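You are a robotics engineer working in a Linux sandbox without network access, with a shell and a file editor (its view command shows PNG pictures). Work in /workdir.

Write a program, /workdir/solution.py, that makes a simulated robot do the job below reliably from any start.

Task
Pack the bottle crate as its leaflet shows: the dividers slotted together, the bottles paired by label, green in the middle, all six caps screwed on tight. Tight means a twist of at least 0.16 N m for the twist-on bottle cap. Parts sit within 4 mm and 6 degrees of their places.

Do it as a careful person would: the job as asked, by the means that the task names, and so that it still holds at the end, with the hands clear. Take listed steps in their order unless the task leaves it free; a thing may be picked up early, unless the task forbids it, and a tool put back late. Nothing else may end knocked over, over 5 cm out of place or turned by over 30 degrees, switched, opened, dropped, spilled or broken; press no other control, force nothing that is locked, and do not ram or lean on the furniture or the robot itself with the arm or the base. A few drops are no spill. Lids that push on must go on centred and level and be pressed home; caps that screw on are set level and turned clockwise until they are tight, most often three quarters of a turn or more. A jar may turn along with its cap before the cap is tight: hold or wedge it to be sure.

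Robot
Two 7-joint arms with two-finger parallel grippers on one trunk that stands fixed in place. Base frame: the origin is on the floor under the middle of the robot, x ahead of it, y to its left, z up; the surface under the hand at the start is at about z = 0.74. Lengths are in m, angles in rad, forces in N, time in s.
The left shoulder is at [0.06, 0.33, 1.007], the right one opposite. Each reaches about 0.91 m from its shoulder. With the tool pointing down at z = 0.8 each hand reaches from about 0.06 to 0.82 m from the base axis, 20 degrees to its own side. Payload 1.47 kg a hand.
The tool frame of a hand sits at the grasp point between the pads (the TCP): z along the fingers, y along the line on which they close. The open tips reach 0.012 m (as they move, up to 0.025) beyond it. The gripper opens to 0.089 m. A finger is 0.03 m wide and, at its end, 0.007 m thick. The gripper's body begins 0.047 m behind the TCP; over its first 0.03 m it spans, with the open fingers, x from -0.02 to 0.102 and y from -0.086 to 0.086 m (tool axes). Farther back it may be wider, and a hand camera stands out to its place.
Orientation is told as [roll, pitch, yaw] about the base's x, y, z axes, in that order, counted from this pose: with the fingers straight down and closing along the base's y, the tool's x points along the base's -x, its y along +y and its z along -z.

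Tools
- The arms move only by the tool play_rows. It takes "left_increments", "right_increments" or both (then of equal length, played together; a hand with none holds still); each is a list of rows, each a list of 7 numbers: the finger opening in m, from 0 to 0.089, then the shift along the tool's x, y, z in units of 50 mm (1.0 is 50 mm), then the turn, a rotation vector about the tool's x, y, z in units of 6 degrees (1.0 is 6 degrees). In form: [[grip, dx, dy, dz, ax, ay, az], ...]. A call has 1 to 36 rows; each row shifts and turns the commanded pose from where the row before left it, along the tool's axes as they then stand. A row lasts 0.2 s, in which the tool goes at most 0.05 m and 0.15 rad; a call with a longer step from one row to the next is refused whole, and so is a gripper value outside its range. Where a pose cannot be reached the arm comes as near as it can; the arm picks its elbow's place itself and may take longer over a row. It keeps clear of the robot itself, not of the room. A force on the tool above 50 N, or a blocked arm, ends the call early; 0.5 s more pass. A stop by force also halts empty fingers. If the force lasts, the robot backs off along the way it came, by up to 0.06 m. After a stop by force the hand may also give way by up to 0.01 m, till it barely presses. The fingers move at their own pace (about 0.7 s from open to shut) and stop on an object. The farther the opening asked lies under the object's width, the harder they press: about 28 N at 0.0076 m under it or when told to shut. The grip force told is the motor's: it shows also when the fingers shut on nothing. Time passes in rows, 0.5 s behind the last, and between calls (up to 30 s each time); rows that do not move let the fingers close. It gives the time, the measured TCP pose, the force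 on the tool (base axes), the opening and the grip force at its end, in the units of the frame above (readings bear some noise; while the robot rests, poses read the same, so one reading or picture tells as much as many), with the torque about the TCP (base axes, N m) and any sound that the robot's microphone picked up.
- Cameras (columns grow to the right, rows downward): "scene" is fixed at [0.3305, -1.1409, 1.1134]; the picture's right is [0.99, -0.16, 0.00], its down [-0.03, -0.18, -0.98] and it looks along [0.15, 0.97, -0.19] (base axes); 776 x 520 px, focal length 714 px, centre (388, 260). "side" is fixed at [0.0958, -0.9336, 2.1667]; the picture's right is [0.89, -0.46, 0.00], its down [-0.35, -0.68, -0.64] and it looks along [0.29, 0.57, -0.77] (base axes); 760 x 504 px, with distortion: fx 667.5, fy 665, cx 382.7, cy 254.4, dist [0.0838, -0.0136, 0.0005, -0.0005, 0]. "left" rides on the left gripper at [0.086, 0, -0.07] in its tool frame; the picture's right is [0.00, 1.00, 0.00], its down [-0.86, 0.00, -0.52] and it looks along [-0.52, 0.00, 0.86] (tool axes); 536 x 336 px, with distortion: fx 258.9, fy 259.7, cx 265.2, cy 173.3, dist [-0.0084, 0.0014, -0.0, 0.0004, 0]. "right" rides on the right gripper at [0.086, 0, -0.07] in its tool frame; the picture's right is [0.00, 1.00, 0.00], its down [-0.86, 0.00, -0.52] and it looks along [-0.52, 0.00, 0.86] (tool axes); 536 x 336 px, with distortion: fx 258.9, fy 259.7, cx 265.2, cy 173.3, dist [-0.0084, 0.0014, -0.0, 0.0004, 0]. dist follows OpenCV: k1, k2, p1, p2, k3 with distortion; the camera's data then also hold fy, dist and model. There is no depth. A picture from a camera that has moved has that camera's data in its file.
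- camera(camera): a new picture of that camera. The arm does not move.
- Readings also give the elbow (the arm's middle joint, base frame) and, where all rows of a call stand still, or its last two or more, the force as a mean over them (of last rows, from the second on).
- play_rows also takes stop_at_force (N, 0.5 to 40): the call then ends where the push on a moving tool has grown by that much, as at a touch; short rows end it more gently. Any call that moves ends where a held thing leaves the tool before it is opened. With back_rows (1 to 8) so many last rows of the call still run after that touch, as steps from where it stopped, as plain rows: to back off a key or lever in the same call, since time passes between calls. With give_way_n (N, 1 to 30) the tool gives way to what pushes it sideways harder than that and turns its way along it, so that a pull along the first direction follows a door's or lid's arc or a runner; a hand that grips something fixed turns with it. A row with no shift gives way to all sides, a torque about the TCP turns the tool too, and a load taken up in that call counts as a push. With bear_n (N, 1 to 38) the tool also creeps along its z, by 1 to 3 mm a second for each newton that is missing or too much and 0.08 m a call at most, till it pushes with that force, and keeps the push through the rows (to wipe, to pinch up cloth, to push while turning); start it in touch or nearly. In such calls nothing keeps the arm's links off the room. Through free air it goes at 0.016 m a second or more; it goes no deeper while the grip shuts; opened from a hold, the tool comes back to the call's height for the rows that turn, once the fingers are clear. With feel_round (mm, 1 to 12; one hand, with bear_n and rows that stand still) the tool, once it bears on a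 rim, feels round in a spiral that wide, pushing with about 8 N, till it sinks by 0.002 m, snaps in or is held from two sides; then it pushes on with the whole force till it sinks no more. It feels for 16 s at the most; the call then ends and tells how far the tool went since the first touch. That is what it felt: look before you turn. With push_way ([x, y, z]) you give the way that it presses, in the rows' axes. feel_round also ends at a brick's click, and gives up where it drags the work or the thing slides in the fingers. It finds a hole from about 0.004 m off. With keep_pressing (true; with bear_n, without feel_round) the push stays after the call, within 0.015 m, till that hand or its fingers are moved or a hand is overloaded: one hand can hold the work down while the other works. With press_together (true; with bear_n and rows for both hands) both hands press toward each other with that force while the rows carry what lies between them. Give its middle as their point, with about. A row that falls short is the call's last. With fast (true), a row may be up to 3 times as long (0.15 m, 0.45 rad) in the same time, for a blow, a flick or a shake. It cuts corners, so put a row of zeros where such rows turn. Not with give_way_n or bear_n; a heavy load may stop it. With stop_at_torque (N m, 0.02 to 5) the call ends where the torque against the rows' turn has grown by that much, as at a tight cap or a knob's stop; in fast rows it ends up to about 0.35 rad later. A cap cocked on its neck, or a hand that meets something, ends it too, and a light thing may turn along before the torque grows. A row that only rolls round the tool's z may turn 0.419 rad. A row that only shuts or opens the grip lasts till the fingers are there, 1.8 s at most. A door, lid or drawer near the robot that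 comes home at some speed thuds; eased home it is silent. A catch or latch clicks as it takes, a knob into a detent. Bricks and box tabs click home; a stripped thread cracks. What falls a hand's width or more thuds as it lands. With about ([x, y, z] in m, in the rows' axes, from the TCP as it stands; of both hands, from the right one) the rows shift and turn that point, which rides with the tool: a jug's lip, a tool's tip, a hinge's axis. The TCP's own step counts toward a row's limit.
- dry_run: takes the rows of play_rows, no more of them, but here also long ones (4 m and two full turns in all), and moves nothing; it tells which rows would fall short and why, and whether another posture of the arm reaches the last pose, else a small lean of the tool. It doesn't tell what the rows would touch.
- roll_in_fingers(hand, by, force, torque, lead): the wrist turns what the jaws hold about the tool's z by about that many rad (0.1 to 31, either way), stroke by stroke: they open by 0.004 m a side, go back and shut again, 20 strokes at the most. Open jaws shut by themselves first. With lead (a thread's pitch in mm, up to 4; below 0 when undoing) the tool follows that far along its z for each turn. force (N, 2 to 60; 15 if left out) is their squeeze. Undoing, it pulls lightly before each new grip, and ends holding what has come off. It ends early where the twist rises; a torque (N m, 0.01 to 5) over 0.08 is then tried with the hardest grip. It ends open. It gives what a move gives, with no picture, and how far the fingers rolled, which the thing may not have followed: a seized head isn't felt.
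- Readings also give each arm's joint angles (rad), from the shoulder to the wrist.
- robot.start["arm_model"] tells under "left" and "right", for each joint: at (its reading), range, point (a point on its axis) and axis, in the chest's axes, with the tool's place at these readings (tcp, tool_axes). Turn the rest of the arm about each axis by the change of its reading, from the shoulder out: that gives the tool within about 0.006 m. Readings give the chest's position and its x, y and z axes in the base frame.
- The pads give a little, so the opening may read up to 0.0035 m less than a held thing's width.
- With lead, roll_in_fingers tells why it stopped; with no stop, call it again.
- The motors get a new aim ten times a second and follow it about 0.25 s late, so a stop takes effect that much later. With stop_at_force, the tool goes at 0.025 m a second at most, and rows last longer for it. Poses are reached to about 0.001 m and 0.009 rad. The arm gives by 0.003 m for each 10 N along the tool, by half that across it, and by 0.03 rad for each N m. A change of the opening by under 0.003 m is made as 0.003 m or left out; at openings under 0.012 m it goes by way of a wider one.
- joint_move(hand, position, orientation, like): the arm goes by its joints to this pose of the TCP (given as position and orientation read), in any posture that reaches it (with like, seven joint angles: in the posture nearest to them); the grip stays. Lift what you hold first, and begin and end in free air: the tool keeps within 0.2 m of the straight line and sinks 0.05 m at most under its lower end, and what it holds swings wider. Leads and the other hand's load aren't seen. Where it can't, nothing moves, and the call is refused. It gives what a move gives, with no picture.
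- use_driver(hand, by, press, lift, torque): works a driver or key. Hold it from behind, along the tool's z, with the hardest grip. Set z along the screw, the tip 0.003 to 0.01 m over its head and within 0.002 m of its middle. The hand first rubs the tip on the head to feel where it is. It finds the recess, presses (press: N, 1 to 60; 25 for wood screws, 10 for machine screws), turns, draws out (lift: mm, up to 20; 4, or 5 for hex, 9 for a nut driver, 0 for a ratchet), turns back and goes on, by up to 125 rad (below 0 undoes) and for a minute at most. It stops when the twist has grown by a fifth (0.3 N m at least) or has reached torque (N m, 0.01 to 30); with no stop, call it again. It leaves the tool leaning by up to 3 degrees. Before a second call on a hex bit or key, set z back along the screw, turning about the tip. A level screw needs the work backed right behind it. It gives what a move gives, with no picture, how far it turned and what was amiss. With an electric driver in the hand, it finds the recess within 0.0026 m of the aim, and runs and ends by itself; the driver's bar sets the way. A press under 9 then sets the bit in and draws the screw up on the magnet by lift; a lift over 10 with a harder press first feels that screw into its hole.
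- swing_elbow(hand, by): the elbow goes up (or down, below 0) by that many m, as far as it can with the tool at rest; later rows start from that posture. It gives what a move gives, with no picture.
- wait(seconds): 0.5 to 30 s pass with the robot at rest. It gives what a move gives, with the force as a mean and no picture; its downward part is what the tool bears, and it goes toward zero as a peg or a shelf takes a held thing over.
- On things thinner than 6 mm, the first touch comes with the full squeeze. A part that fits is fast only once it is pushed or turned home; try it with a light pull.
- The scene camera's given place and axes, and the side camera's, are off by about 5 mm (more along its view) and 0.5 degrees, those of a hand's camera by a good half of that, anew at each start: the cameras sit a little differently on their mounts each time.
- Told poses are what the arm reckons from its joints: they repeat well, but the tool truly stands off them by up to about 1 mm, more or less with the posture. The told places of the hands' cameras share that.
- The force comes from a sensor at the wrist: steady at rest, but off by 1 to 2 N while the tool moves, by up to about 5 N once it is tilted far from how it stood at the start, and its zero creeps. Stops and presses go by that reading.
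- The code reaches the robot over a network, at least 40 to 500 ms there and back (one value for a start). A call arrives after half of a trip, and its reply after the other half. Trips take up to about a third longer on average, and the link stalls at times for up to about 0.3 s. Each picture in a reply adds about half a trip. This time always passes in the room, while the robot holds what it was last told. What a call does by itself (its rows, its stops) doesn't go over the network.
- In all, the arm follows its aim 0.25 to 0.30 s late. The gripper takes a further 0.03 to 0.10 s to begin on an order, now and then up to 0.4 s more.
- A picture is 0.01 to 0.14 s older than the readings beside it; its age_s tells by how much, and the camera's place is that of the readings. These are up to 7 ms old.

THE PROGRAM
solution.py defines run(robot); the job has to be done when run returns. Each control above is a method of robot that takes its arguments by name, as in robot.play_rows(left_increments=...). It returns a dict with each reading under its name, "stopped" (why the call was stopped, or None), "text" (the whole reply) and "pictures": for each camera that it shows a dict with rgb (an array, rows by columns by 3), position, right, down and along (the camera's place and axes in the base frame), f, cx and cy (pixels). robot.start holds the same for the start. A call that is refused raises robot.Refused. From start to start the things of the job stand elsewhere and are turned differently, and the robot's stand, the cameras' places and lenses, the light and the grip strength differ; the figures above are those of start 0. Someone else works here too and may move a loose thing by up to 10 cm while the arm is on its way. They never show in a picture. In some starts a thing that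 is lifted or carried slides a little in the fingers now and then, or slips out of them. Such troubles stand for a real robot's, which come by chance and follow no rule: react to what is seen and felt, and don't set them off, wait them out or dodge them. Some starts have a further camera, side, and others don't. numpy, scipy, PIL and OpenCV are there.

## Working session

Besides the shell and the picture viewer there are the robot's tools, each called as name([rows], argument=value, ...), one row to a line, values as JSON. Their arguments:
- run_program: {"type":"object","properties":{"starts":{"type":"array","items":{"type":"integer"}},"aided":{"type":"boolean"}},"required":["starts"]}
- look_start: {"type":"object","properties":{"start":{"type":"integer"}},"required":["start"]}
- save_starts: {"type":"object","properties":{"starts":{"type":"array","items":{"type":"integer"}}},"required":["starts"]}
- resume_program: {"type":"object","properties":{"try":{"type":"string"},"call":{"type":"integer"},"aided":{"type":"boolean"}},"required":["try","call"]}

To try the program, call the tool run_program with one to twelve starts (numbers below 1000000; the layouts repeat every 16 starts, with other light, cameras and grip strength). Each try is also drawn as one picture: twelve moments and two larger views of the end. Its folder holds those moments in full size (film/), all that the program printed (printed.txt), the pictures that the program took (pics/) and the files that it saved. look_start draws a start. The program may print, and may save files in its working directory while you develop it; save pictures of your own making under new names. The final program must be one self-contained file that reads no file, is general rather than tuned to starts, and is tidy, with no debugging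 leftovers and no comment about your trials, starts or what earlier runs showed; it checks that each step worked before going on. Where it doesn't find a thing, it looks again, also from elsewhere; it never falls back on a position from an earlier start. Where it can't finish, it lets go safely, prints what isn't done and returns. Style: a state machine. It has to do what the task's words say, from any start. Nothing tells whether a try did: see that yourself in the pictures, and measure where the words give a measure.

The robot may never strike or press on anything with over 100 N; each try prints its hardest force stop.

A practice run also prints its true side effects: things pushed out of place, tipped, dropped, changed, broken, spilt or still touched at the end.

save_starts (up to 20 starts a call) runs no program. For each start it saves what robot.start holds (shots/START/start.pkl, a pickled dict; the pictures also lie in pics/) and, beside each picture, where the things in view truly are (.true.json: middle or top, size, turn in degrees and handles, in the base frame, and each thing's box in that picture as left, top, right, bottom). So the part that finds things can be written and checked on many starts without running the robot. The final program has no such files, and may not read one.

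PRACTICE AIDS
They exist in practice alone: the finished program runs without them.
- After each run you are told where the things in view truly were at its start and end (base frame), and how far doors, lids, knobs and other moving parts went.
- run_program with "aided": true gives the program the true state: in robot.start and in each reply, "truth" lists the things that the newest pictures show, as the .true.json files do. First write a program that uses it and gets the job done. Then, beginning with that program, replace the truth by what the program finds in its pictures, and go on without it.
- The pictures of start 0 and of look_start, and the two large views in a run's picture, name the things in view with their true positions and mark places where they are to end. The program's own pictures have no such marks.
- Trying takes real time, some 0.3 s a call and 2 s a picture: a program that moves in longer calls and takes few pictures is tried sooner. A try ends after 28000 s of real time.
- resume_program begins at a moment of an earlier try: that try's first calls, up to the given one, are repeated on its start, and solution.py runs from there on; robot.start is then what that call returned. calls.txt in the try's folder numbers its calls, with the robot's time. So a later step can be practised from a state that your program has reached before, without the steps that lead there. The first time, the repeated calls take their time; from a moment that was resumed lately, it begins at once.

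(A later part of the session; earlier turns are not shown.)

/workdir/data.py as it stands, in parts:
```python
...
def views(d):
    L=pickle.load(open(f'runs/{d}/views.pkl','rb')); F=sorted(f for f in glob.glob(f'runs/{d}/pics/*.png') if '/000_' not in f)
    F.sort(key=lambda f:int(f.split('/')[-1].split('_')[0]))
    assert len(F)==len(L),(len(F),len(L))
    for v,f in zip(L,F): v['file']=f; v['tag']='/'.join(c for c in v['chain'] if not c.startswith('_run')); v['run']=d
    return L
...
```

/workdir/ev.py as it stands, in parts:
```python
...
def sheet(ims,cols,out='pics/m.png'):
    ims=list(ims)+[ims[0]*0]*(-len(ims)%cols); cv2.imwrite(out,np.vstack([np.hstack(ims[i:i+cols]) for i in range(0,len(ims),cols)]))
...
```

```bash
cd /workdir && cat p_job.py
```

```text
# ------------------------------------------------------------------ grips

CRATE_GRIP_Z = RIM - 0.005
DIVIDER_GRIP_Z = FLOOR + DIVIDER_H + 0.002
CAP_GRIP = 0.011


def neck_grip(xy, base, yaw, pitch):
    """The pose in which the fingertips take the neck of a bottle just above its shoulder."""
    height = base + NECK_H + 0.001 + 0.003 * np.tan(pitch) ** 2 + 0.01 / np.cos(pitch)
    return np.array([*([*xy, height] - 0.014 * tool_axes(yaw, pitch)[:, 2]), yaw, pitch])


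def bottle_grip(arm, xy, base, pitch):
    """A neck grip that leans away from the shoulder, for reach."""
    return neck_grip(xy, base, arm.bearing(xy) + arm.side * np.pi, pitch)


def lean_for(arm, *places):
    """The least lean with which the arm can carry a bottle over all these places, or None."""
    for pitch in np.radians(np.arange(20, 61, 5)):
        if all(arm.spare(raised(bottle_grip(arm, xy, TABLE, pitch), lift)) > 0.004
               for xy in places for lift in (0, 0.17)):
            return pitch
    return None


def cap_grip(arm, xy, top, solids):
    """The best upright pose for taking a cap whose top is at this height, or None."""
    poses = [np.array([*xy, top + CAP_GRIP, yaw, 0]) for yaw in np.linspace(*arm.yaw_range(xy), 32)]
    rates = [arm.rate(pose, 0.054, solids) for pose in poses]
    return poses[int(np.argmax(rates))] if max(rates) > 0 else None


def divider_grip(place, yaw, hold):
    """The pose that stands a divider at place; hold is its top edge's middle (x, z) and slant in the tool."""
    pitch = -hold[2]
    return np.array([*([*place[:2], FLOOR + DIVIDER_H] - tool_axes(yaw, pitch) @ [hold[0], 0, hold[1]]), yaw, pitch])


# ------------------------------------------------------------------ the job

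class State(Enum):
    START = auto()
    SURVEY = auto()
    DECIDE = auto()
    SET_CRATE = auto()
    TAKE_DIVIDER = auto()
    FIT_DIVIDER = auto()
    TAKE_BOTTLE = auto()
    PLACE_BOTTLE = auto()
    TAKE_CAP = auto()
    START_CAP = auto()
    TIGHTEN_CAP = auto()
    INSPECT = auto()
    RECOVER = auto()
    DONE = auto()
    GIVE_UP = auto()


class Job:
    """The state machine.  Each state is the method of its name and returns the next state."""

    def __init__(self, robot):
        self.robot = robot
        self.left, self.right = Arm(robot, "left"), Arm(robot, "right")
        self.arms = (self.left, self.right)
        self.eyes = Eyes(robot)
        self.world = World()
        self.carried = None
        self.hold = None
        self.troubles = Counter()

    def run(self):
        state = State.START
        while state not in (State.DONE, State.GIVE_UP):
            try:
                state = getattr(self, state.name.lower())()
            except (Trouble, self.robot.Refused) as trouble:
                print(f"{state.name}: {trouble}")
                progress = self.world.fitted + sum(self.world.stage.values())
                self.troubles[progress] += 1
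                state = State.RECOVER if self.troubles[progress] < 7 else State.GIVE_UP
        self.finish(state is State.DONE)

    # -------------------------------------------------------------- shared moves

    def use(self, arm):
        """Clear the other hand away and return this one."""
        self.arms[arm is self.left].park()
        return arm

    def look_down(self, arm, xy, z, turn=0.0):
        """A picture straight down on xy, with the tool at height z."""
        yaw = arm.bearing(xy) + arm.side * np.pi + turn
        arm.travel([*(xy[:2] + 0.07 * heading(yaw)), z, yaw, CAMERA_TILT])
        return self.eyes.view(arm)

    def home_in(self, arm, hover, see, height=TRAVEL_Z):
        """Go to the pose that hover() gives and look from there, until the thing stays where it is."""
        for _ in range(4):
            pose = hover()
            arm.travel(pose, height)
            view = self.eyes.view(arm)
            see(view)
            if dist(pose, hover()) < 0.012:
                return view
        raise Trouble("the thing does not stay in one place")

    def see_crate(self, *views):
        self.world.crate = seen(find_crate(views, self.world), "the crate")

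    def see_rack(self, *views):
        self.world.rack = seen(find_rack(views, self.world), "the rack")

    def see_thing(self, view, thing):
        thing.xy = seen(find_thing(view, self.world, thing), f"the {thing.kind} thing")

    def see_top(self, views, cell):
        """Where the mouth or the cap of the bottle in a cell is."""
        return seen(find_top(views, self.world, cell), f"the top of the bottle in cell {cell}")

    @staticmethod
    def reach_down(arm, pose):
        """Bring the open fingers down around something."""
        arm.settle(raised(pose, 0.034))
        if arm.move(pose, step=0.005, touch=5):
            raise Trouble("the fingers met something on their way down")

    @staticmethod
    def grasp(arm, width, slack=0.003):
        arm.jaws(0)
        if not arm.holds(width, slack):
            found = arm.reading("grip_width")
            arm.jaws(min(max(found, width) + 0.014, OPEN))
            raise Trouble(f"the fingers closed to {found:.4f} m, not {width:.4f} m")

    @staticmethod
    def still_holds(arm, width, slack=0.003):
        if not arm.holds(width, slack):
            raise Trouble("the thing has left the fingers")

    def grip_of(self, arm, thing, *also):
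        """How the arm can take a loose thing and carry it to the further places, or None."""
        if thing.kind == "cap":
            return cap_grip(arm, thing.xy, TABLE + CAP_H, self.world.solids(but=thing))
        pitch = lean_for(arm, thing.xy, *also)
        return None if pitch is None else bottle_grip(arm, thing.xy, TABLE, pitch)

    def take(self, arm, thing, *also):
        """Pick a cap or a bottle up from the table."""
        def grip():
            pose = self.grip_of(arm, thing, *also)
            if pose is None:
                raise Trouble(f"the {arm.name} hand cannot get at the {thing.kind} thing")
            return pose

        self.use(arm).opening = 0.07
        self.home_in(arm, lambda: raised(grip(), 0.16 if thing.kind == "cap" else 0.07),
                     lambda view: self.see_thing(view, thing))
        arm.opening = 0.054
        pose, before = grip(), thing.xy
        arm.move(arm.at(pose, yaw=pose[3], pitch=pose[4]))
        self.reach_down(arm, pose)
        self.see_thing(self.eyes.view(arm), thing)
        if dist(before, thing.xy) > 0.005:
            raise Trouble(f"the {thing.kind} thing is no longer between the fingers")
        self.grasp(arm, 2 * (CAP_R if thing.kind == "cap" else NECK_R))
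        self.world.loose.remove(thing)
        self.carried = arm, thing

    def put_down(self, xy):
        """Stand the carried cap or bottle on the table."""
        arm, thing = self.carried
        thing.xy = xy
        if thing.kind == "cap":
            pose, height = self.grip_of(arm, thing), TRAVEL_Z
        else:
            pose, height = bottle_grip(arm, xy, TABLE, arm.pose[4]), BOTTLE_TRAVEL_Z
        arm.travel(raised(pose, 0.03), height, step=0.03)
        arm.move(raised(pose, -0.002), step=0.005, touch=4)
        arm.jaws(0.054)
        self.world.loose.append(thing)
        self.carried = None
        arm.move(arm.at(z=TRAVEL_Z))

    def free_spot(self, thing, arms, keep_free=()):
        """A roomy place for the thing amid the others, hence on the table, where these arms can take it."""
        solids = self.world.solids(but=thing)
        hull = cv2.convexHull(np.float32([solid[:2] for solid in solids] + [thing.xy]))
        spots = lattice(*(np.arange(low, high, 0.01) for low, high in zip(hull.min((0, 1)), hull.max((0, 1)))))
        spots = spots[[cv2.pointPolygonTest(hull, tuple(spot), False) > 0
                       and all(dist(spot, arm.shoulder) < 0.68 and arm.side * spot[1] > -0.17 for arm in arms)
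                       for spot in spots]]
        score = np.minimum(gaps(np.c_[spots, np.zeros(len(spots))], solids + list(keep_free)), 0.06)
        score -= 0.04 * np.linalg.norm(spots - thing.xy, axis=1)
        for spot in spots[np.argsort(-score)[:300]]:
            if all((cap_grip(arm, spot, TABLE + CAP_H, solids) if thing.kind == "cap" else lean_for(arm, spot))
                   is not None for arm in arms):
                return spot
        raise Trouble("there is no free place on the table")

    def shift(self, thing, keep_free=()):
        """Move a loose thing to a free place where the hand that packs it can take it."""
        packer, other = self.arms[::-1] if thing.kind == "cap" else self.arms
        arm = other if self.grip_of(packer, thing) is None else packer
        spot = self.free_spot(thing, {arm, packer}, keep_free)
        self.take(arm, thing, spot)
        self.put_down(spot)

    # -------------------------------------------------------------- finding out what to do

    def start(self):
        for arm in self.arms:
            arm.home()
        return State.SURVEY

    def survey(self):
        """Look the table over from above, from more places if something is missing."""
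        world = self.world
        wanted = Counter(LABELS[cell[0]] for cell in world.cells(Stage.EMPTY))
        wanted["cap"] = len(world.cells(Stage.EMPTY, Stage.BOTTLE))
        for stations in SURVEY_STATIONS:
            views = []
            for arm in self.arms:
                self.use(arm).opening = OPEN
                views += [self.look_down(arm, np.array([x, y]), 1.1) for x, y in stations if y * arm.side > 0]
            crate, rack, loose = find_all(views, world, wanted)
            missing = list(wanted - Counter(thing.kind for thing in loose))
            missing += ["crate"] * (crate is None) + ["rack"] * (rack is None)
            if not missing:
                world.crate, world.rack, world.loose = crate, rack, loose
                self.calibrate()
                return State.DECIDE
        raise Trouble(f"not found: {', '.join(missing)}")

    def calibrate(self):
        """Learn how each hand camera sits on its mount, from pictures of the crate all round."""
        for arm in self.arms[::-1]:
            if arm.name not in self.eyes.mounts:
                self.use(arm)
                views = [self.look_down(arm, self.world.crate, 0.97, turn) for turn in (-1.0, 1.0)]
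                for turn in (0.4, np.pi / 2, np.pi, 1.5 * np.pi)[::-arm.side]:
                    arm.move([*self.world.crate[:2], 0.96, arm.bearing(self.world.crate) + arm.side * turn, 0])
                    views.append(self.eyes.view(arm))
                self.eyes.mounts[arm.name] = seen(find_mount(views, self.world), "the crate, all round,")

    def decide(self):
        world = self.world
        if not world.cells(Stage.BOTTLE, Stage.CAPPED, Stage.TIGHT) and self.crate_spare(world.crate) < 0:
            return State.SET_CRATE
        if world.fitted < len(SEATS):
            return State.TAKE_DIVIDER
        return {Stage.EMPTY: State.TAKE_BOTTLE, Stage.BOTTLE: State.TAKE_CAP,
                Stage.CAPPED: State.TIGHTEN_CAP, Stage.TIGHT: State.INSPECT}[min(world.stage.values())]

    # -------------------------------------------------------------- the crate

    def crate_spare(self, crate):
        """Above 0 where a crate has a long side toward each hand and all its caps can be turned."""
        spares = [arm.spare([*self.world.middle(cell, crate), 0.94, 0, 0])
                  for cell in CELLS for arm in self.arms if arm is self.right or cell[1] < 0]
        return min(*spares, 0.05 * (0.45 - abs(crate[2])), crate[0] - 0.42)

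    def in_the_way(self, crate):
        solid = [block(crate, CRATE_HALF, RIM)]
        return [thing for thing in self.world.loose
                if gaps(np.array([*thing.xy, 0]), solid) < (0.058 if thing.kind == "cap" else 0.045)]

    def crate_goal(self):
        """The workable place for the crate that disturbs least and keeps it among the other things."""
        world = self.world
        outline = lattice(np.linspace(-1, 1, 11), np.linspace(-1, 1, 9), [0]) * [*CRATE_HALF, 0]
        front = min(thing.xy[0] for thing in world.loose) - CAP_R

        def cost(crate):
            points = placed(crate, outline)
            if self.crate_spare(crate) < 0.005 or gaps(points, world.rack_solids()).min() < 0.012:
                return np.inf
            overhang = max(front - points[:, 0].min(), 0)
            return len(self.in_the_way(crate)) + 60 * overhang + 2 * dist(crate, world.crate) + abs(crate[2])

        goal = min(lattice(np.arange(0.45, 0.6, 0.01), np.arange(-0.12, 0.121, 0.015), [-0.3, -0.15, 0, 0.15, 0.3]),
                   key=cost)
        if cost(goal) == np.inf:
            raise Trouble("there is no workable place for the crate")
        return goal

    def crate_grip(self, goal):
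        """The best hand, and its pose in the crate's frame, for carrying the crate to the goal by a wall."""
        crate, (half_x, half_y) = self.world.crate, CRATE_HALF - WALL / 2
        others = self.world.rack_solids() + [thing.solid() for thing in self.world.loose]
        walls = [((0, sign * half_y), 0, 0) for sign in (-1, 1)]
        walls += [((sign * half_x, y), np.pi / 2, 0.5) for sign in (-1, 1) for y in (-0.028, 0.028)]
        options = []
        for arm in self.arms:
            for point, direction, penalty in walls:
                ends = [placed(place, point) for place in (crate, goal)]
                for yaw in np.array(arm.yaws(ends[0], crate[2] + direction, np.pi)) - crate[2]:
                    low, high = arm.yaw_range(ends[1])
                    for pitch in (0, -0.35, 0.35) if low < goal[2] + yaw < high else ():
                        poses = [np.array([*xy, CRATE_GRIP_Z, place[2] + yaw, pitch])
                                 for xy, place in zip(ends, (crate, goal))]
                        rate = min(arm.rate(pose, 0.04, others) for pose in poses)
                        spare = min(arm.spare(raised(pose, 0.1)) for pose in poses)
                        options.append((rate + min(spare, 0.02) - penalty - 0.2 * abs(pitch), arm, (point, yaw, pitch)))
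        rate, arm, grip = max(options, key=lambda option: option[0])
        if rate < 0:
            raise Trouble("no hand can get at the crate")
        return arm, grip

    def set_crate(self):
        world = self.world
        goal = self.crate_goal()
        for thing in self.in_the_way(goal):
            self.shift(thing, [block(goal, CRATE_HALF + 0.025, RIM)])
        arm, (point, yaw, pitch) = self.crate_grip(goal)

        def grip(crate, lift=0.0):
            return np.array([*placed(crate, point), CRATE_GRIP_Z + lift, crate[2] + yaw, pitch])

        self.use(arm).opening = OPEN
        before = world.crate
        self.home_in(arm, lambda: grip(world.crate, 0.15), self.see_crate)
        if dist(before, world.crate) > 0.015:
            return State.DECIDE
        arm.opening = 0.04
        self.reach_down(arm, grip(world.crate))
        self.eyes.view(arm)
        self.grasp(arm, WALL)
        path = np.linspace(world.crate, goal, 9)
        outline = lattice(np.linspace(-1, 1, 11), np.linspace(-1, 1, 9), [0]) * [*CRATE_HALF, 0]
        swept = np.vstack([placed(place, outline) for place in path])
        others = world.rack_solids() + [thing.solid() for thing in world.loose]
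        lift = max([TABLE + CAP_H] + [s[-1] for s in others if gaps(swept, [s]).min() < 0.012]) - TABLE + 0.014
        arm.move(*(grip(place, lift) for place in path), grip(goal, 0.03), step=0.02)
        self.still_holds(arm, WALL)
        arm.move(grip(goal, -0.002), step=0.005, touch=6)
        arm.jaws(0.04)
        world.crate = goal
        arm.move(grip(goal, 0.05))
        arm.opening = OPEN
        arm.move(grip(goal, 0.15))
        self.see_crate(self.eyes.view(arm))
        if self.crate_spare(world.crate) < 0:
            raise Trouble("the crate has not come to a workable place")
        return State.DECIDE

    # -------------------------------------------------------------- dividers

    def divider_yaw(self, place, hold):
        arm, bottles = self.right, [thing.solid() for thing in self.world.loose]
        return max(arm.yaws(place, place[2], np.pi), key=lambda yaw: arm.rate(divider_grip(place, yaw, hold), 0.03, bottles))

    def grip_divider(self, slot, hold):
        arm, place = self.right, self.world.slot(slot)
        pose = divider_grip(place, self.divider_yaw(place, hold), hold)
        arm.opening = 0.028
        arm.travel(raised(pose, 0.06), 0.9)
        self.reach_down(arm, pose)
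        self.eyes.view(arm)
        self.grasp(arm, DIVIDER_T, 0.0015)

    def take_divider(self):
        world, arm = self.world, self.use(self.right)
        if len(world.racked) + world.fitted < len(SEATS):
            raise Trouble("a divider is neither in the rack nor in the crate")
        slot = world.racked[0]
        self.hold = np.array([0.028 if world.fitted else 0, 0.002, 0])
        arm.opening = OPEN
        self.see_rack(self.look_down(arm, world.rack, TRAVEL_Z))
        place = world.slot(slot)
        lacking = -arm.spare(raised(divider_grip(place, self.divider_yaw(place, self.hold), self.hold), 0.035))
        if lacking > 0:
            self.grip_divider(world.racked[-1], self.hold * [0, 1, 1])
            arm.move(arm.at(arm.pose[:2] - (lacking + 0.006) * heading(world.rack[2])), step=0.004, touch=12)
            arm.jaws(0.028)
            before = world.rack
            self.see_rack(self.look_down(arm, world.rack, TRAVEL_Z))
            if dist(before, world.rack) < 0.002:
                raise Trouble("the rack does not come within reach")
            return State.TAKE_DIVIDER
        self.grip_divider(slot, self.hold)
        arm.move(raised(arm.pose, 0.03), step=0.01)
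        self.still_holds(arm, DIVIDER_T, 0.0015)
        world.racked.remove(slot)
        return State.FIT_DIVIDER

    def see_hold(self):
        """Show the divider's face to the left hand's camera, to see how it sits in the fingers."""
        crate, arm = self.world.crate, self.right
        arm.travel([*crate[:2], TRAVEL_Z + 0.02, arm.yaws(crate, crate[2], np.pi)[0], 0], TRAVEL_Z + 0.02)
        self.still_holds(arm, DIVIDER_T, 0.0015)
        self.left.opening = OPEN
        self.left.travel([*placed(crate, [0, 0.17]), 0.985, crate[2] + np.pi / 2, 1.35])
        view = self.eyes.view(self.left)
        self.left.park()
        length = SHORT if self.world.fitted else LONG
        self.hold = seen(find_hold(view, arm.frame(), length, self.hold), "the divider in the fingers")

    def fit_divider(self):
        world, arm = self.world, self.right
        for _ in range(4):
            self.see_hold()
            yaw = self.divider_yaw(world.seat(world.fitted), self.hold)
            self.home_in(arm, lambda: raised(divider_grip(world.seat(world.fitted), yaw, self.hold), 0.16), self.see_crate)
            pose = divider_grip(world.seat(world.fitted), yaw, self.hold)
            arm.settle(raised(pose, 0.078))
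            arm.move(raised(pose, -0.003), step=0.005, touch=7)
            self.still_holds(arm, DIVIDER_T, 0.0015)
            if arm.pose[2] < pose[2] + 0.003:
                break
            arm.move(raised(pose, 0.08), step=0.01)
        else:
            raise Trouble("the divider does not go into its grooves")
        arm.jaws(0.016)
        arm.adopt()
        arm.move(raised(arm.pose, 0.04), step=0.02)
        world.fitted += 1
        arm.opening = OPEN
        view = self.look_down(arm, world.crate, TRAVEL_Z)
        self.see_crate(view)
        if not divider_seated(view, world, world.fitted - 1):
            raise Trouble("the divider is not seen in its grooves")
        return State.DECIDE

    # -------------------------------------------------------------- bottles

    def take_bottle(self):
        world, arm = self.world, self.left
        cell = world.cells(Stage.EMPTY)[0]
        bottle = min((t for t in world.loose if t.kind == LABELS[cell[0]]), key=lambda t: dist(t.xy, world.crate))
        self.take(arm, bottle, world.middle(cell))
        return State.PLACE_BOTTLE

    def place_bottle(self):
        world, arm = self.world, self.left
        cell, pitch = world.cells(Stage.EMPTY)[0], arm.pose[4]

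        def grip():
            return bottle_grip(arm, world.middle(cell), FLOOR, pitch)

        for nudge in NUDGES:
            self.home_in(arm, lambda: raised(grip(), 0.165), self.see_crate, BOTTLE_TRAVEL_Z)
            self.still_holds(arm, 2 * NECK_R)
            pose = grip()
            pose[:2] += 0.003 * placed((0, 0, pose[3]), nudge)
            arm.settle(raised(pose, 0.16))
            arm.move(raised(pose, 0.1), step=0.015)
            arm.move(raised(pose, -0.004), step=0.005, touch=6)
            if arm.pose[2] < pose[2] + 0.025:
                break
        else:
            raise Trouble("the bottle does not go into its cell")
        arm.jaws(0.046)
        world.stage[cell], self.carried = Stage.BOTTLE, None
        arm.move(raised(pose, 0.04), step=0.02)
        arm.opening = OPEN
        arm.move(raised(pose, 0.1))
        self.see_top([self.eyes.view(arm)], cell)
        return State.DECIDE

    # -------------------------------------------------------------- caps

    def take_cap(self):
        caps = sorted((t for t in self.world.loose if t.kind == "cap"), key=lambda t: dist(t.xy, self.world.crate))
        handy = [cap for cap in caps if self.grip_of(self.right, cap) is not None]
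        if not handy:
            self.shift(caps[0])
            return State.TAKE_CAP
        self.take(self.right, handy[0])
        return State.START_CAP

    def start_cap(self):
        """Set the cap level on a neck and run it down its thread."""
        world, arm = self.world, self.right
        cell = world.cells(Stage.BOTTLE)[0]
        seated = FLOOR + BOTTLE_H + 0.0055 + CAP_GRIP
        for nudge in NUDGES:
            yaw = arm.yaw_range(world.middle(cell))[1] - 0.3
            view = self.home_in(arm, lambda: np.array([*world.middle(cell), 0.995, yaw, 0]), self.see_crate)
            self.still_holds(arm, 2 * CAP_R)
            mouth = self.see_top([view], cell) + 0.002 * placed((0, 0, yaw), nudge)
            arm.settle([*mouth, seated + 0.022, yaw, 0])
            self.eyes.view(arm)
            if arm.move(arm.at(z=seated - 0.008), step=0.003, touch=4) and arm.pose[2] < seated + 0.005:
                break
        else:
            raise Trouble("the cap does not go onto the neck")
        arm.roll(4.2, 0.3, bear_n=5, stop_at_torque=0.25)
        self.still_holds(arm, 2 * CAP_R)
        arm.jaws(0.052)
        arm.adopt()
        world.stage[cell], self.carried = Stage.CAPPED, None
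        arm.move(arm.at(z=TRAVEL_Z, pitch=0), step=0.02)
        arm.opening = OPEN
        arm.move(arm.at(z=0.995))
        self.see_top([self.eyes.view(arm)], cell)
        return State.DECIDE

    def tighten_cap(self):
        """One hand holds a bottle by its shoulder from the side, the other turns its cap from above."""
        world = self.world
        cell = max(world.cells(Stage.CAPPED), key=lambda c: c[1])
        holder, turner = self.arms[::cell[1]]
        if turner.pose[4] > 1:
            turner.park()
        if holder.pose[4] < 1:
            holder.park()
        outward = world.crate[2] + cell[1] * np.pi / 2
        away = outward + turner.side * 2 * np.pi
        last, first = np.clip([away - 0.65, away + 0.65], *turner.yaw_range(world.middle(cell)))
        turner.opening = OPEN
        view = self.home_in(turner, lambda: np.array([*world.middle(cell), 0.995, first, 0]), self.see_crate)
        top = self.see_top([view], cell)

        def beside(distance):
            return np.array([*(top + distance * heading(outward)), FLOOR + 0.119, outward, np.pi / 2])

        holder.opening = 0.055
        holder.travel(beside(0.11))
        holder.settle(beside(0.065))
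        if holder.move(beside(0.014), step=0.005, touch=6):
            raise Trouble("the holding fingers met something")
        self.grasp(holder, 0.048, 0.005)
        top = self.see_top([self.eyes.view(turner)], cell)
        turner.opening = 0.052
        grip = np.array([*top, FLOOR + CAPPED_H + CAP_GRIP + 0.001, first, 0])
        self.reach_down(turner, grip)
        for _ in range(10):
            self.grasp(turner, 2 * CAP_R)
            twist = self.stroke(turner, first - last)
            turner.jaws(0.052)
            turner.adopt()
            if twist >= TIGHT_TWIST:
                break
            turner.move(grip)
        else:
            raise Trouble("the cap does not get tight")
        world.stage[cell] = Stage.TIGHT
        turner.move(turner.at(z=TRAVEL_Z, pitch=0), step=0.02)
        self.release_side(holder)
        return State.DECIDE

    @staticmethod
    def stroke(arm, angle):
        """Turn the gripped cap until it resists, then creep on; return the twist measured at rest."""
        slack = arm.twist()
        arm.roll(angle - 0.2, 0.05, stop_at_torque=TIGHT_TWIST + 0.06)
        for _ in range(5):
            arm.roll(0.04, 0.02)
            twist = arm.twist() - slack
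            if twist >= TIGHT_TWIST:
                break
        return twist

    @staticmethod
    def release_side(arm):
        arm.jaws(0.055)
        arm.move(arm.at(arm.pose[:2] + 0.1 * heading(arm.pose[3])), step=0.015)

    # -------------------------------------------------------------- ending

    def inspect(self):
        """Measure each capped bottle against its cell, and stand it in the middle if it is off."""
        world, arm = self.world, self.right
        arm.park()
        for attempt in range(4):
            self.use(arm).opening = OPEN
            views = [self.look_down(arm, world.crate, 1.0, turn) for turn in (-0.6, 0.6)]
            self.see_crate(*views)
            tops = {cell: self.see_top(views, cell) for cell in CELLS}
            astray = [cell for cell in CELLS if dist(tops[cell], world.middle(cell)) > (0.003 if attempt else 0.0022)]
            if not astray:
                return State.DONE
            for cell in astray:
                yaw = arm.yaws(tops[cell], world.crate[2] + np.pi / 4, np.pi / 2)[0]
                grip = np.array([*tops[cell], FLOOR + CAPPED_H + CAP_GRIP, yaw, 0])
                arm.opening = 0.052
                arm.travel(raised(grip, 0.04))
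                self.reach_down(arm, grip)
                self.grasp(arm, 2 * CAP_R)
                arm.move(raised(grip, 0.006), step=0.004)
                arm.settle(arm.at(world.middle(cell)))
                arm.move(arm.at(z=grip[2] - 0.002), step=0.003, touch=5)
                arm.jaws(0.052)
                arm.move(arm.at(z=TRAVEL_Z), step=0.02)
        raise Trouble("a bottle does not stay in the middle of its cell")

    def let_go(self):
        """Put down what is carried, free both hands and take them up."""
        if self.carried:
            arm, thing = self.carried
            if arm.reading("grip_width") > NECK_R:
                self.put_down(self.free_spot(thing, [arm]))
            self.carried = None
        for arm in sorted(self.arms, key=lambda a: a.pose[4]):
            if arm.pose[4] > 1 and arm.pose[2] < TRAVEL_Z:
                self.release_side(arm)
            elif arm.opening == 0:
                arm.jaws(min(arm.reading("grip_width") + 0.014, OPEN))
            arm.park()

    def recover(self):
        self.let_go()
        return State.SURVEY

    def finish(self, done):
        try:
            self.let_go()
        except (Trouble, self.robot.Refused) as trouble:
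            print(f"The hands are not clear: {trouble}")
        if done:
            print("The crate is packed and all six caps are tight.")
            return
        stages = self.world.stage.values()
        print(f"Not done: {len(SEATS) - self.world.fitted} dividers to fit, "
              f"{sum(s < Stage.BOTTLE for s in stages)} bottles to place, "
              f"{sum(s < Stage.TIGHT for s in stages)} caps to screw tight, and the last check.")


def run(robot):
    Job(robot).run()
```

```bash
cd /workdir && cat p_truth.py p_dev.py data.py ev.py ev_cal.py ev_fit.py; ls runs
```

```text
# ---- development stand-in for the vision part
CAMERA_TILT = 0.545
BOTTLE_TRAVEL_Z = 1.06
SURVEY_STATIONS = [[(0.5, 0.25), (0.76, 0.3), (0.7, -0.12), (0.48, -0.16)],
                   [(0.42, 0.1), (0.6, 0.45), (0.8, 0.15), (0.76, -0.3), (0.58, -0.02), (0.42, -0.3)]]
NUDGES = [(0, 0), (0, 0), (1, 0), (-1, 0), (0, 1), (0, -1)]
def seen(found, what):
    if found is None: raise Trouble(f"{what} is not seen")
    return found
class TV: pass
class Eyes:
    def __init__(s,robot): s.robot=robot; s.mounts={}
    def view(s,arm):
        r=s.robot.camera(camera=arm.name); v=TV(); v.truth=r['truth']; v.z=arm.pose[2]; return v
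KIND={'ripe mango bottle':'red','green mango bottle':'green','mango milk bottle':'blue','twist-on bottle cap':'cap'}
def _all(views,name):
    out=[]
    for v in views[::-1]:
        for t in v.truth:
            if name in t['name'] and not any(o['name']==t['name'] and np.linalg.norm(np.subtract(o['centre'],t['centre']))<0.02 for o in out): out.append(t)
    return out
def find_crate(views,world):
    t=_all(views,'crate')
    if not t: return None
    y0=0 if world.crate is None else world.crate[2]
    return np.array([*t[0]['centre'][:2],y0+wrap(np.radians(t[0]['yaw'])-y0,np.pi)])
def find_rack(views,world,crate=None):
    if not world.racked: return world.rack
    crate=world.crate if crate is None else crate
    d=sorted([t for t in _all(views,'divider') if dist(t['centre'],crate)>0.06 and t['tilt']<20 or dist(t['centre'],crate)>0.06 and abs(t['centre'][2]-0.779)<0.004],key=lambda t:-t['centre'][0])
    if not d: return None
    yaw=wrap(np.radians(d[0]['yaw'])+np.pi/2,np.pi)
    return np.array([*(d[0]['centre'][:2]-world.racked[0]*RACK_PITCH*heading(yaw)),yaw])
def find_all(views,world,wanted):
    crate=find_crate(views,world)
    loose=[Thing(KIND[t['name']],np.array(t['centre'][:2])) for t in _all(views,'') if t['name'] in KIND and (np.abs(within(crate,t['centre'][:2]))>CRATE_HALF).any() and t['tilt']<10]
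    return crate,find_rack(views,world,crate),loose
def find_mount(views,world): return np.zeros(6)
def _near(views,names,xy,lim):
    c=[t for t in _all(views,'') if KIND.get(t['name']) in names and dist(t['centre'],xy)<lim]
    return np.array(min(c,key=lambda t:dist(t['centre'],xy))['centre'][:2]) if c else None
def find_thing(view,world,thing):
    r=_near([view],[thing.kind],thing.xy,0.03)
    return thing.xy if r is None and view.z<0.8 else r
def find_top(views,world,cell): return _near(views,['cap'] if world.stage[cell]>=Stage.CAPPED else ['red','green','blue'],world.middle(cell),0.02)
def find_hold(view,frame,length,hold):
    p,R=frame
    c=[t for t in view.truth if 'divider' in t['name'] and t['centre'][2]>0.85]
    if not c: return None
    o=(c[0]['centre']-p)@R; print('   held divider',np.round(o*1000,1),c[0]['yaw'],c[0]['tilt'])
    return np.array([o[0],o[2]-DIVIDER_H/2,0])
def divider_seated(view,world,i): return any(dist(t['centre'],world.seat(i))<0.003 and abs(t['centre'][2]-0.779)<0.002 for t in _all([view],'divider'))


# ---- development logging
import pickle, inspect, copy, time
class Spy:
    def __init__(s,robot):
        s.r=robot; s.start=robot.start; s.Refused=robot.Refused; s.n=0; s.last=robot.start; s.job=None; s.log=[]; s.t0=time.time()
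    def chain(s): return [f.function for f in inspect.stack(0)[2:] if f.function not in('run','_run_module_as_main','_run_code','<module>','<lambda>','<listcomp>','play','view','main','call')][:5][::-1]
    def camera(s,camera):
        r=s.r.camera(camera=camera); s.n+=1; j=s.job; w=j.world
        p=dict(r['pictures'][camera]); p.pop('rgb')
        s.log.append(dict(n=s.n,cam=camera,chain=s.chain(),pic=p,truth=r.get('truth'),read={k:v for k,v in s.last.items() if k not in('pictures','text','truth','arm_model')},
            world=dict(crate=w.crate,rack=w.rack,racked=list(w.racked),fitted=w.fitted,loose=[(t.kind,t.xy) for t in w.loose],stage={k:int(v) for k,v in w.stage.items()}),
            carried=j.carried and j.carried[1].kind,hold=j.hold,mounts=dict(j.eyes.mounts)))
        pickle.dump(s.log,open('views.pkl','wb'))
        extra=''
        if r.get('truth') and s.last[camera+'_grasp_force']>5:
            P,R=getattr(j,camera).frame()
            t=min(r['truth'],key=lambda t:np.linalg.norm(t['centre']-P)); extra=f"held? {t['name']} {np.round((t['centre']-P)@R*1000,1)} tilt {t['tilt']}"
        print(s.n,'PIC',camera,'/'.join(s.chain()),extra)
        return r
    def __getattr__(s,name):
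        def call(**k):
            s.n+=1; r=getattr(s.r,name)(**k); s.last=r
            h=k.get('hand') or ('left' if 'left_increments' in k else 'right')
            txt=' | '.join(l for l in r['text'].split('\n') if not l.startswith(('left_','right_','chest','clock')) and 'joints allow' not in l)
            txt=txt.replace("the force on the tool changed by as much as was asked; the commanded pose now lies on the row's line, as far along as the tool got",'TOUCH')
            print(s.n,'%.0f'%r['clock'],'/'.join(s.chain()),h[0].upper(),r[h+'_position'],np.round(np.degrees(r[h+'_orientation'])).astype(int).tolist(),'F',r[h+'_ft_force'],'T',r[h+'_torque'],'w',r[h+'_grip_width'],r[h+'_grasp_force'],txt[:260])
            return r
        return call
def run(robot):
    spy=Spy(robot); spy.job=Job(spy)
    if 'PREP' in globals(): PREP(spy.job)
    spy.job.run()
    print(' '*3000+'troubles',dict(spy.job.troubles),'calls',spy.n,'pics',len(spy.log),'clock',spy.last['clock'],'real %.0f'%(time.time()-spy.t0))
import pickle,glob,numpy as np,cv2
def views(d):
    L=pickle.load(open(f'runs/{d}/views.pkl','rb')); F=sorted(f for f in glob.glob(f'runs/{d}/pics/*.png') if '/000_' not in f)
    F.sort(key=lambda f:int(f.split('/')[-1].split('_')[0]))
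    assert len(F)==len(L),(len(F),len(L))
    for v,f in zip(L,F): v['file']=f; v['tag']='/'.join(c for c in v['chain'] if not c.startswith('_run')); v['run']=d
    return L
def rgb(v): return cv2.imread(v['file'])[...,::-1].copy()
import sys,os,time,copy; from data import *
exec(open('p_core.py').read()+open('p_vision.py').read())
np.set_printoptions(precision=2,suppress=True,linewidth=200)
RUNS=[d for d in sorted(os.listdir('runs')) if os.path.exists(f'runs/{d}/views.pkl')]
KIND={'ripe mango bottle':'red','green mango bottle':'green','mango milk bottle':'blue','twist-on bottle cap':'cap'}
def frame(v,h=None):
    h=h or v['cam']; r,p,y=v['read'][h+'_orientation']; return np.array(v['read'][h+'_position']),tool_axes(y,p,r)
MOUNTS=pickle.load(open('mounts.pkl','rb')) if os.path.exists('mounts.pkl') else {}
def mk(v,cal=True): return View(dict(v['pic'],rgb=rgb(v)),frame(v),v['read'][v['cam']+'_grip_width'],MOUNTS[v['run'],v['cam']] if cal else np.zeros(6))
def world(v):
    w=v['world']; return World(crate=w['crate'],rack=w['rack'],racked=w['racked'],fitted=w['fitted'],loose=[Thing(k,xy) for k,xy in w['loose']],stage={k:Stage(s) for k,s in w['stage'].items()})
def draw(view,shape,put,values,others=(),sc=2,crop=None):
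    im=cv2.resize(view.picture['rgb'],None,fx=sc,fy=sc,interpolation=cv2.INTER_CUBIC)[...,::-1].copy(); hid=view.cover(others)
    cs,_=cv2.findContours(np.uint8(hid>0),cv2.RETR_LIST,cv2.CHAIN_APPROX_SIMPLE); cv2.drawContours(im,[c*sc for c in cs],-1,(255,255,0),1)
    pts,n,st=evidence(view,shape,lambda p:put(values,p),hid,3); o,w=peaks(st); P=view.project(put(values,pts))
    for p,oo,ww in zip(P,o,w): cv2.circle(im,tuple(int(x) for x in (p+.5)*sc),1,(0,255,0) if ww>.5 and abs(oo)<1.2 else (0,0,255),-1)
    if crop:
        c=(P.mean(0) if len(P) else np.array([268,168]))*sc; im=cv2.getRectSubPix(im,(crop,crop),(float(c[0]),float(c[1])))
    return im
def sheet(ims,cols,out='pics/m.png'):
    ims=list(ims)+[ims[0]*0]*(-len(ims)%cols); cv2.imwrite(out,np.vstack([np.hstack(ims[i:i+cols]) for i in range(0,len(ims),cols)]))
def label(im,t): cv2.putText(im,t,(2,12),0,0.42,(0,255,255)); return im
from ev import *
for d in RUNS:
    L=views(d)
    for h in('left','right'):
        V=[v for v in L if 'calibrate' in v['tag'] and v['cam']==h][-6:]
        if not V or (len(sys.argv)>1 and (d,h) in MOUNTS): continue
        t=time.time(); w=world(V[0]); V+=[v for v in L[:4] if v['cam']==h]; W=[mk(v,False) for v in V]
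        r=fit_mount(W,w)
        if r is None: print(d,h,None); continue
        MOUNTS[d,h]=r[3:9]; T=[t for t in V[0]['truth'] if 'crate' in t['name']][0]
        print(d,h[0],'crate',(r[:2]-T['centre'][:2])*1e3,'%.2f'%np.degrees(wrap(r[2]-np.radians(T['yaw']),np.pi)),'mount',r[3:6]*1e3,np.degrees(r[6:9]),'grow %.2f'%r[9],np.array([fit_crate([x],w).support for x in W]),'%.1fs'%(time.time()-t))
pickle.dump(MOUNTS,open('mounts.pkl','wb'))
sheet([draw(x,CRATE,standing(TABLE),r[:3],scenery(w,'crate'),1) for x in W],3)
from ev import *
from collections import defaultdict
rng=np.random.default_rng(0); what=sys.argv[1]; R=defaultdict(list); bad=[]
def near(T,names,xy):
    c=[t for t in T if KIND.get(t['name'],t['name']) in names]; return min(c,key=lambda t:dist(t['centre'],xy)) if c else None
def held(v,h):
    P,A=frame(v,h); t=min([t for t in v['truth'] if 'crate' not in t['name'] and (v['carried'] in(None,KIND.get(t['name'],t['name'])))],key=lambda t:np.linalg.norm(t['centre']-P)); k=KIND.get(t['name'],t['name'])
    _,p,y=v['read'][h+'_orientation']; H={'cap':.008}.get(k,.031 if 'div' in k else .074)
    return k,np.array([(P[:2]-t['centre'][:2])@heading(y),P[2]-t['centre'][2]+H,p])
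def load(v):
    if v['read'][v['cam']+'_grasp_force']<5: return []
    k,h=held(v,v['cam']); return [in_hand(frame(v))(h,p) for p in (shape_of(k).parts if k=='cap' or 'div' in k else BOTTLE_PARTS)]
for d in RUNS[int(sys.argv[2]) if len(sys.argv)>2 else 0:]:
  for v in views(d):
    tag=v['tag']; T=v['truth']; w=world(v); P=frame(v)[0]; f=None; oth=()
    if not T: continue
    if what=='crate' and tag in('set_crate/home_in','fit_divider/home_in','fit_divider/look_down','place_bottle/home_in','inspect/look_down'):
        t=near(T,['bottle crate'],P)
        if not t: continue
        true=np.array([*t['centre'][:2],w.crate[2]+wrap(np.radians(t['yaw'])-w.crate[2],np.pi)]); x=mk(v); w.crate=true+rng.normal(0,[.002,.002,.015]); f=fit_crate([x],w,load=load(v)); sh,put,oth=CRATE,standing(TABLE),scenery(w,'crate')+load(v)
    if what=='rack' and tag=='take_divider/look_down':
        D=sorted([t for t in T if 'divider' in t['name'] and dist(t['centre'],w.crate)>.06],key=lambda t:-t['centre'][0]); yaw=wrap(np.radians(D[0]['yaw'])+np.pi/2,np.pi)
        true=np.array([*(D[0]['centre'][:2]-w.racked[0]*RACK_PITCH*heading(yaw)),yaw]); w.rack=true+rng.normal(0,[.004,.004,.03]); x=mk(v); f=fit_rack([x],w); sh,put,oth=rack_shape(w.racked),standing(TABLE),scenery(w,'rack'); tag+=str(len(w.racked))
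    if what in('cap','bottle') and tag.split('/')[-1:]!=['x'] and ('/take/home_in' in tag or tag.endswith('/take')):
        th=min([t for t in w.loose],key=lambda t:dist(t.xy,P))
        if (th.kind=='cap')!=(what=='cap'): continue
        t=near(T,[th.kind],th.xy); true=np.array(t['centre'][:2]) if t and dist(t['centre'],th.xy)<.01 else th.xy
        th.xy=true+rng.normal(0,.004 if 'home' in tag else .001,2); x=mk(v); f=fit_thing([x],w,th,.014 if 'home' in tag else .006); sh,put=shape_of(th.kind),standing(TABLE); tag=tag.split('/take')[-1]+th.kind; oth=scenery(w,th) if what=='cap' else ()
    if what in('mouth','top') and tag in({'mouth':('start_cap/home_in','place_bottle'),'top':('tighten_cap/home_in','tighten_cap','inspect/look_down')}[what]):
        cell=min(CELLS,key=lambda c:dist(w.middle(c),P)); t=near(T,['cap'] if what=='top' else ['red','green','blue'],w.middle(cell))
        if not t or dist(t['centre'],w.middle(cell))>.02: continue
        true=np.array(t['centre'][:2]); x=mk(v); oth=load(v); f=fit_top([x],w,cell,oth); sh,put=(CAP,standing(CAP_BASE)) if what=='top' else (MOUTH,standing(FLOOR)); tag+=' '+LABELS[cell[0]]
    if what=='hold' and tag in('fit_divider/see_hold','place_bottle/home_in','start_cap/home_in'):
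        h='left' if 'bottle' in tag else 'right'; k,true=held(v,h); x=mk(v); f=fit_hold(x,frame(v,h),k,true+rng.normal(0,[.002,.002,.02])); sh,put=shape_of(k),in_hand(frame(v,h)); tag=k
    if f is None: continue
    e=(f.values-true)*[1e3,1e3,57.3][:len(true)]
    if len(e)==2: e=within((0,0,v['read'][v['cam']+'_orientation'][2]),e)
    R[tag].append([*e,f.support,f.doubt[:2].max()*1e3])
    bad.append((np.hypot(*e[:2])+2*(1-f.support),label(draw(x,sh,put,f.values,oth,*((1,400) if what in('crate',) else (2,400) if what in('rack','hold') else (3,400))),f"{d[4:]} {v['n']} {e} {f.support:.2f}")))
for k in sorted(R):
    a=np.array(R[k]); print(k.ljust(28),len(a),'mean',a[:,:-2].mean(0),'sd',a[:,:-2].std(0),'max',np.abs(a[:,:-2]).max(0),'support',np.percentile(a[:,-2],[0,10,50]),'doubt %.2f'%a[:,-1].max())
bad.sort(key=lambda b:-b[0]); sheet([b[1] for b in bad[:4]],4,f'pics/e_{what}.png')
002_start0
003_start7
004_start4
005_start4
006_start4
007_start4
008_start4
009_start4
010_start4
011_start4
012_start2
013_start19
013_start21
013_start24
013_start27
013_start46
013_start7
```

```bash
cd /workdir && cat mont.py && ls runs/012_start2 runs/012_start2/film && python3 - <<'E'
from ev import *
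L=views('012_start2')
for v in L[:22]: print(v['n'],v['tag'],v['cam'],v['file'].split('/')[-1])
sheet([rgb(v)[...,::-1] for v in L[:4]]+[rgb(v)[...,::-1] for v in views('013_start7')[:4]],4)
E
```

```text
import sys
from PIL import Image, ImageDraw
def mont(files,out,cols=2,sc=1.0,crop=None):
    ims=[Image.open(f).convert('RGB') for f in files]
    if crop: ims=[i.crop(crop) for i in ims]
    ims=[i.resize((int(i.width*sc),int(i.height*sc)),Image.LANCZOS) for i in ims]
    w=max(i.width for i in ims);h=max(i.height for i in ims)
    M=Image.new('RGB',(w*cols,h*((len(ims)+cols-1)//cols)))
    for k,i in enumerate(ims):
        ImageDraw.Draw(i).text((2,2),files[k].split('/')[-1][:-4],fill=(255,255,0))
        M.paste(i,(k%cols*w,k//cols*h))
    M.save(out)
if __name__=='__main__':
    mont(sys.argv[4:],sys.argv[1],int(sys.argv[2]),float(sys.argv[3]))
runs/012_start2:
calls.txt
film
film.png
pics
printed.txt
solution.py
views.pkl

runs/012_start2/film:
00_0s.png
01_35s.png
02_74s.png
03_109s.png
04_157s.png
05_223s.png
06_353s.png
07_490s.png
08_644s.png
09_753s.png
10_880s.png
11_1011s.png
4 survey/look_down left 005_left.png
6 survey/look_down left 008_left.png
9 survey/look_down right 012_right.png
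11 survey/look_down right 014_right.png
13 survey/calibrate/look_down right 017_right.png
15 survey/calibrate/look_down right 019_right.png
17 survey/calibrate right 022_right.png
19 survey/calibrate right 025_right.png
21 survey/calibrate right 027_right.png
23 survey/calibrate right 029_right.png
26 survey/calibrate/look_down left 033_left.png
28 survey/calibrate/look_down left 036_left.png
30 survey/calibrate left 038_left.png
32 survey/calibrate left 041_left.png
34 survey/calibrate left 043_left.png
36 survey/calibrate left 045_left.png
39 set_crate/shift/take/home_in right 049_right.png
44 set_crate/shift/take right 056_right.png
51 set_crate/shift/take/home_in right 065_right.png
55 set_crate/shift/take right 070_right.png
58 survey/look_down left 075_left.png
60 survey/look_down left 077_left.png
```

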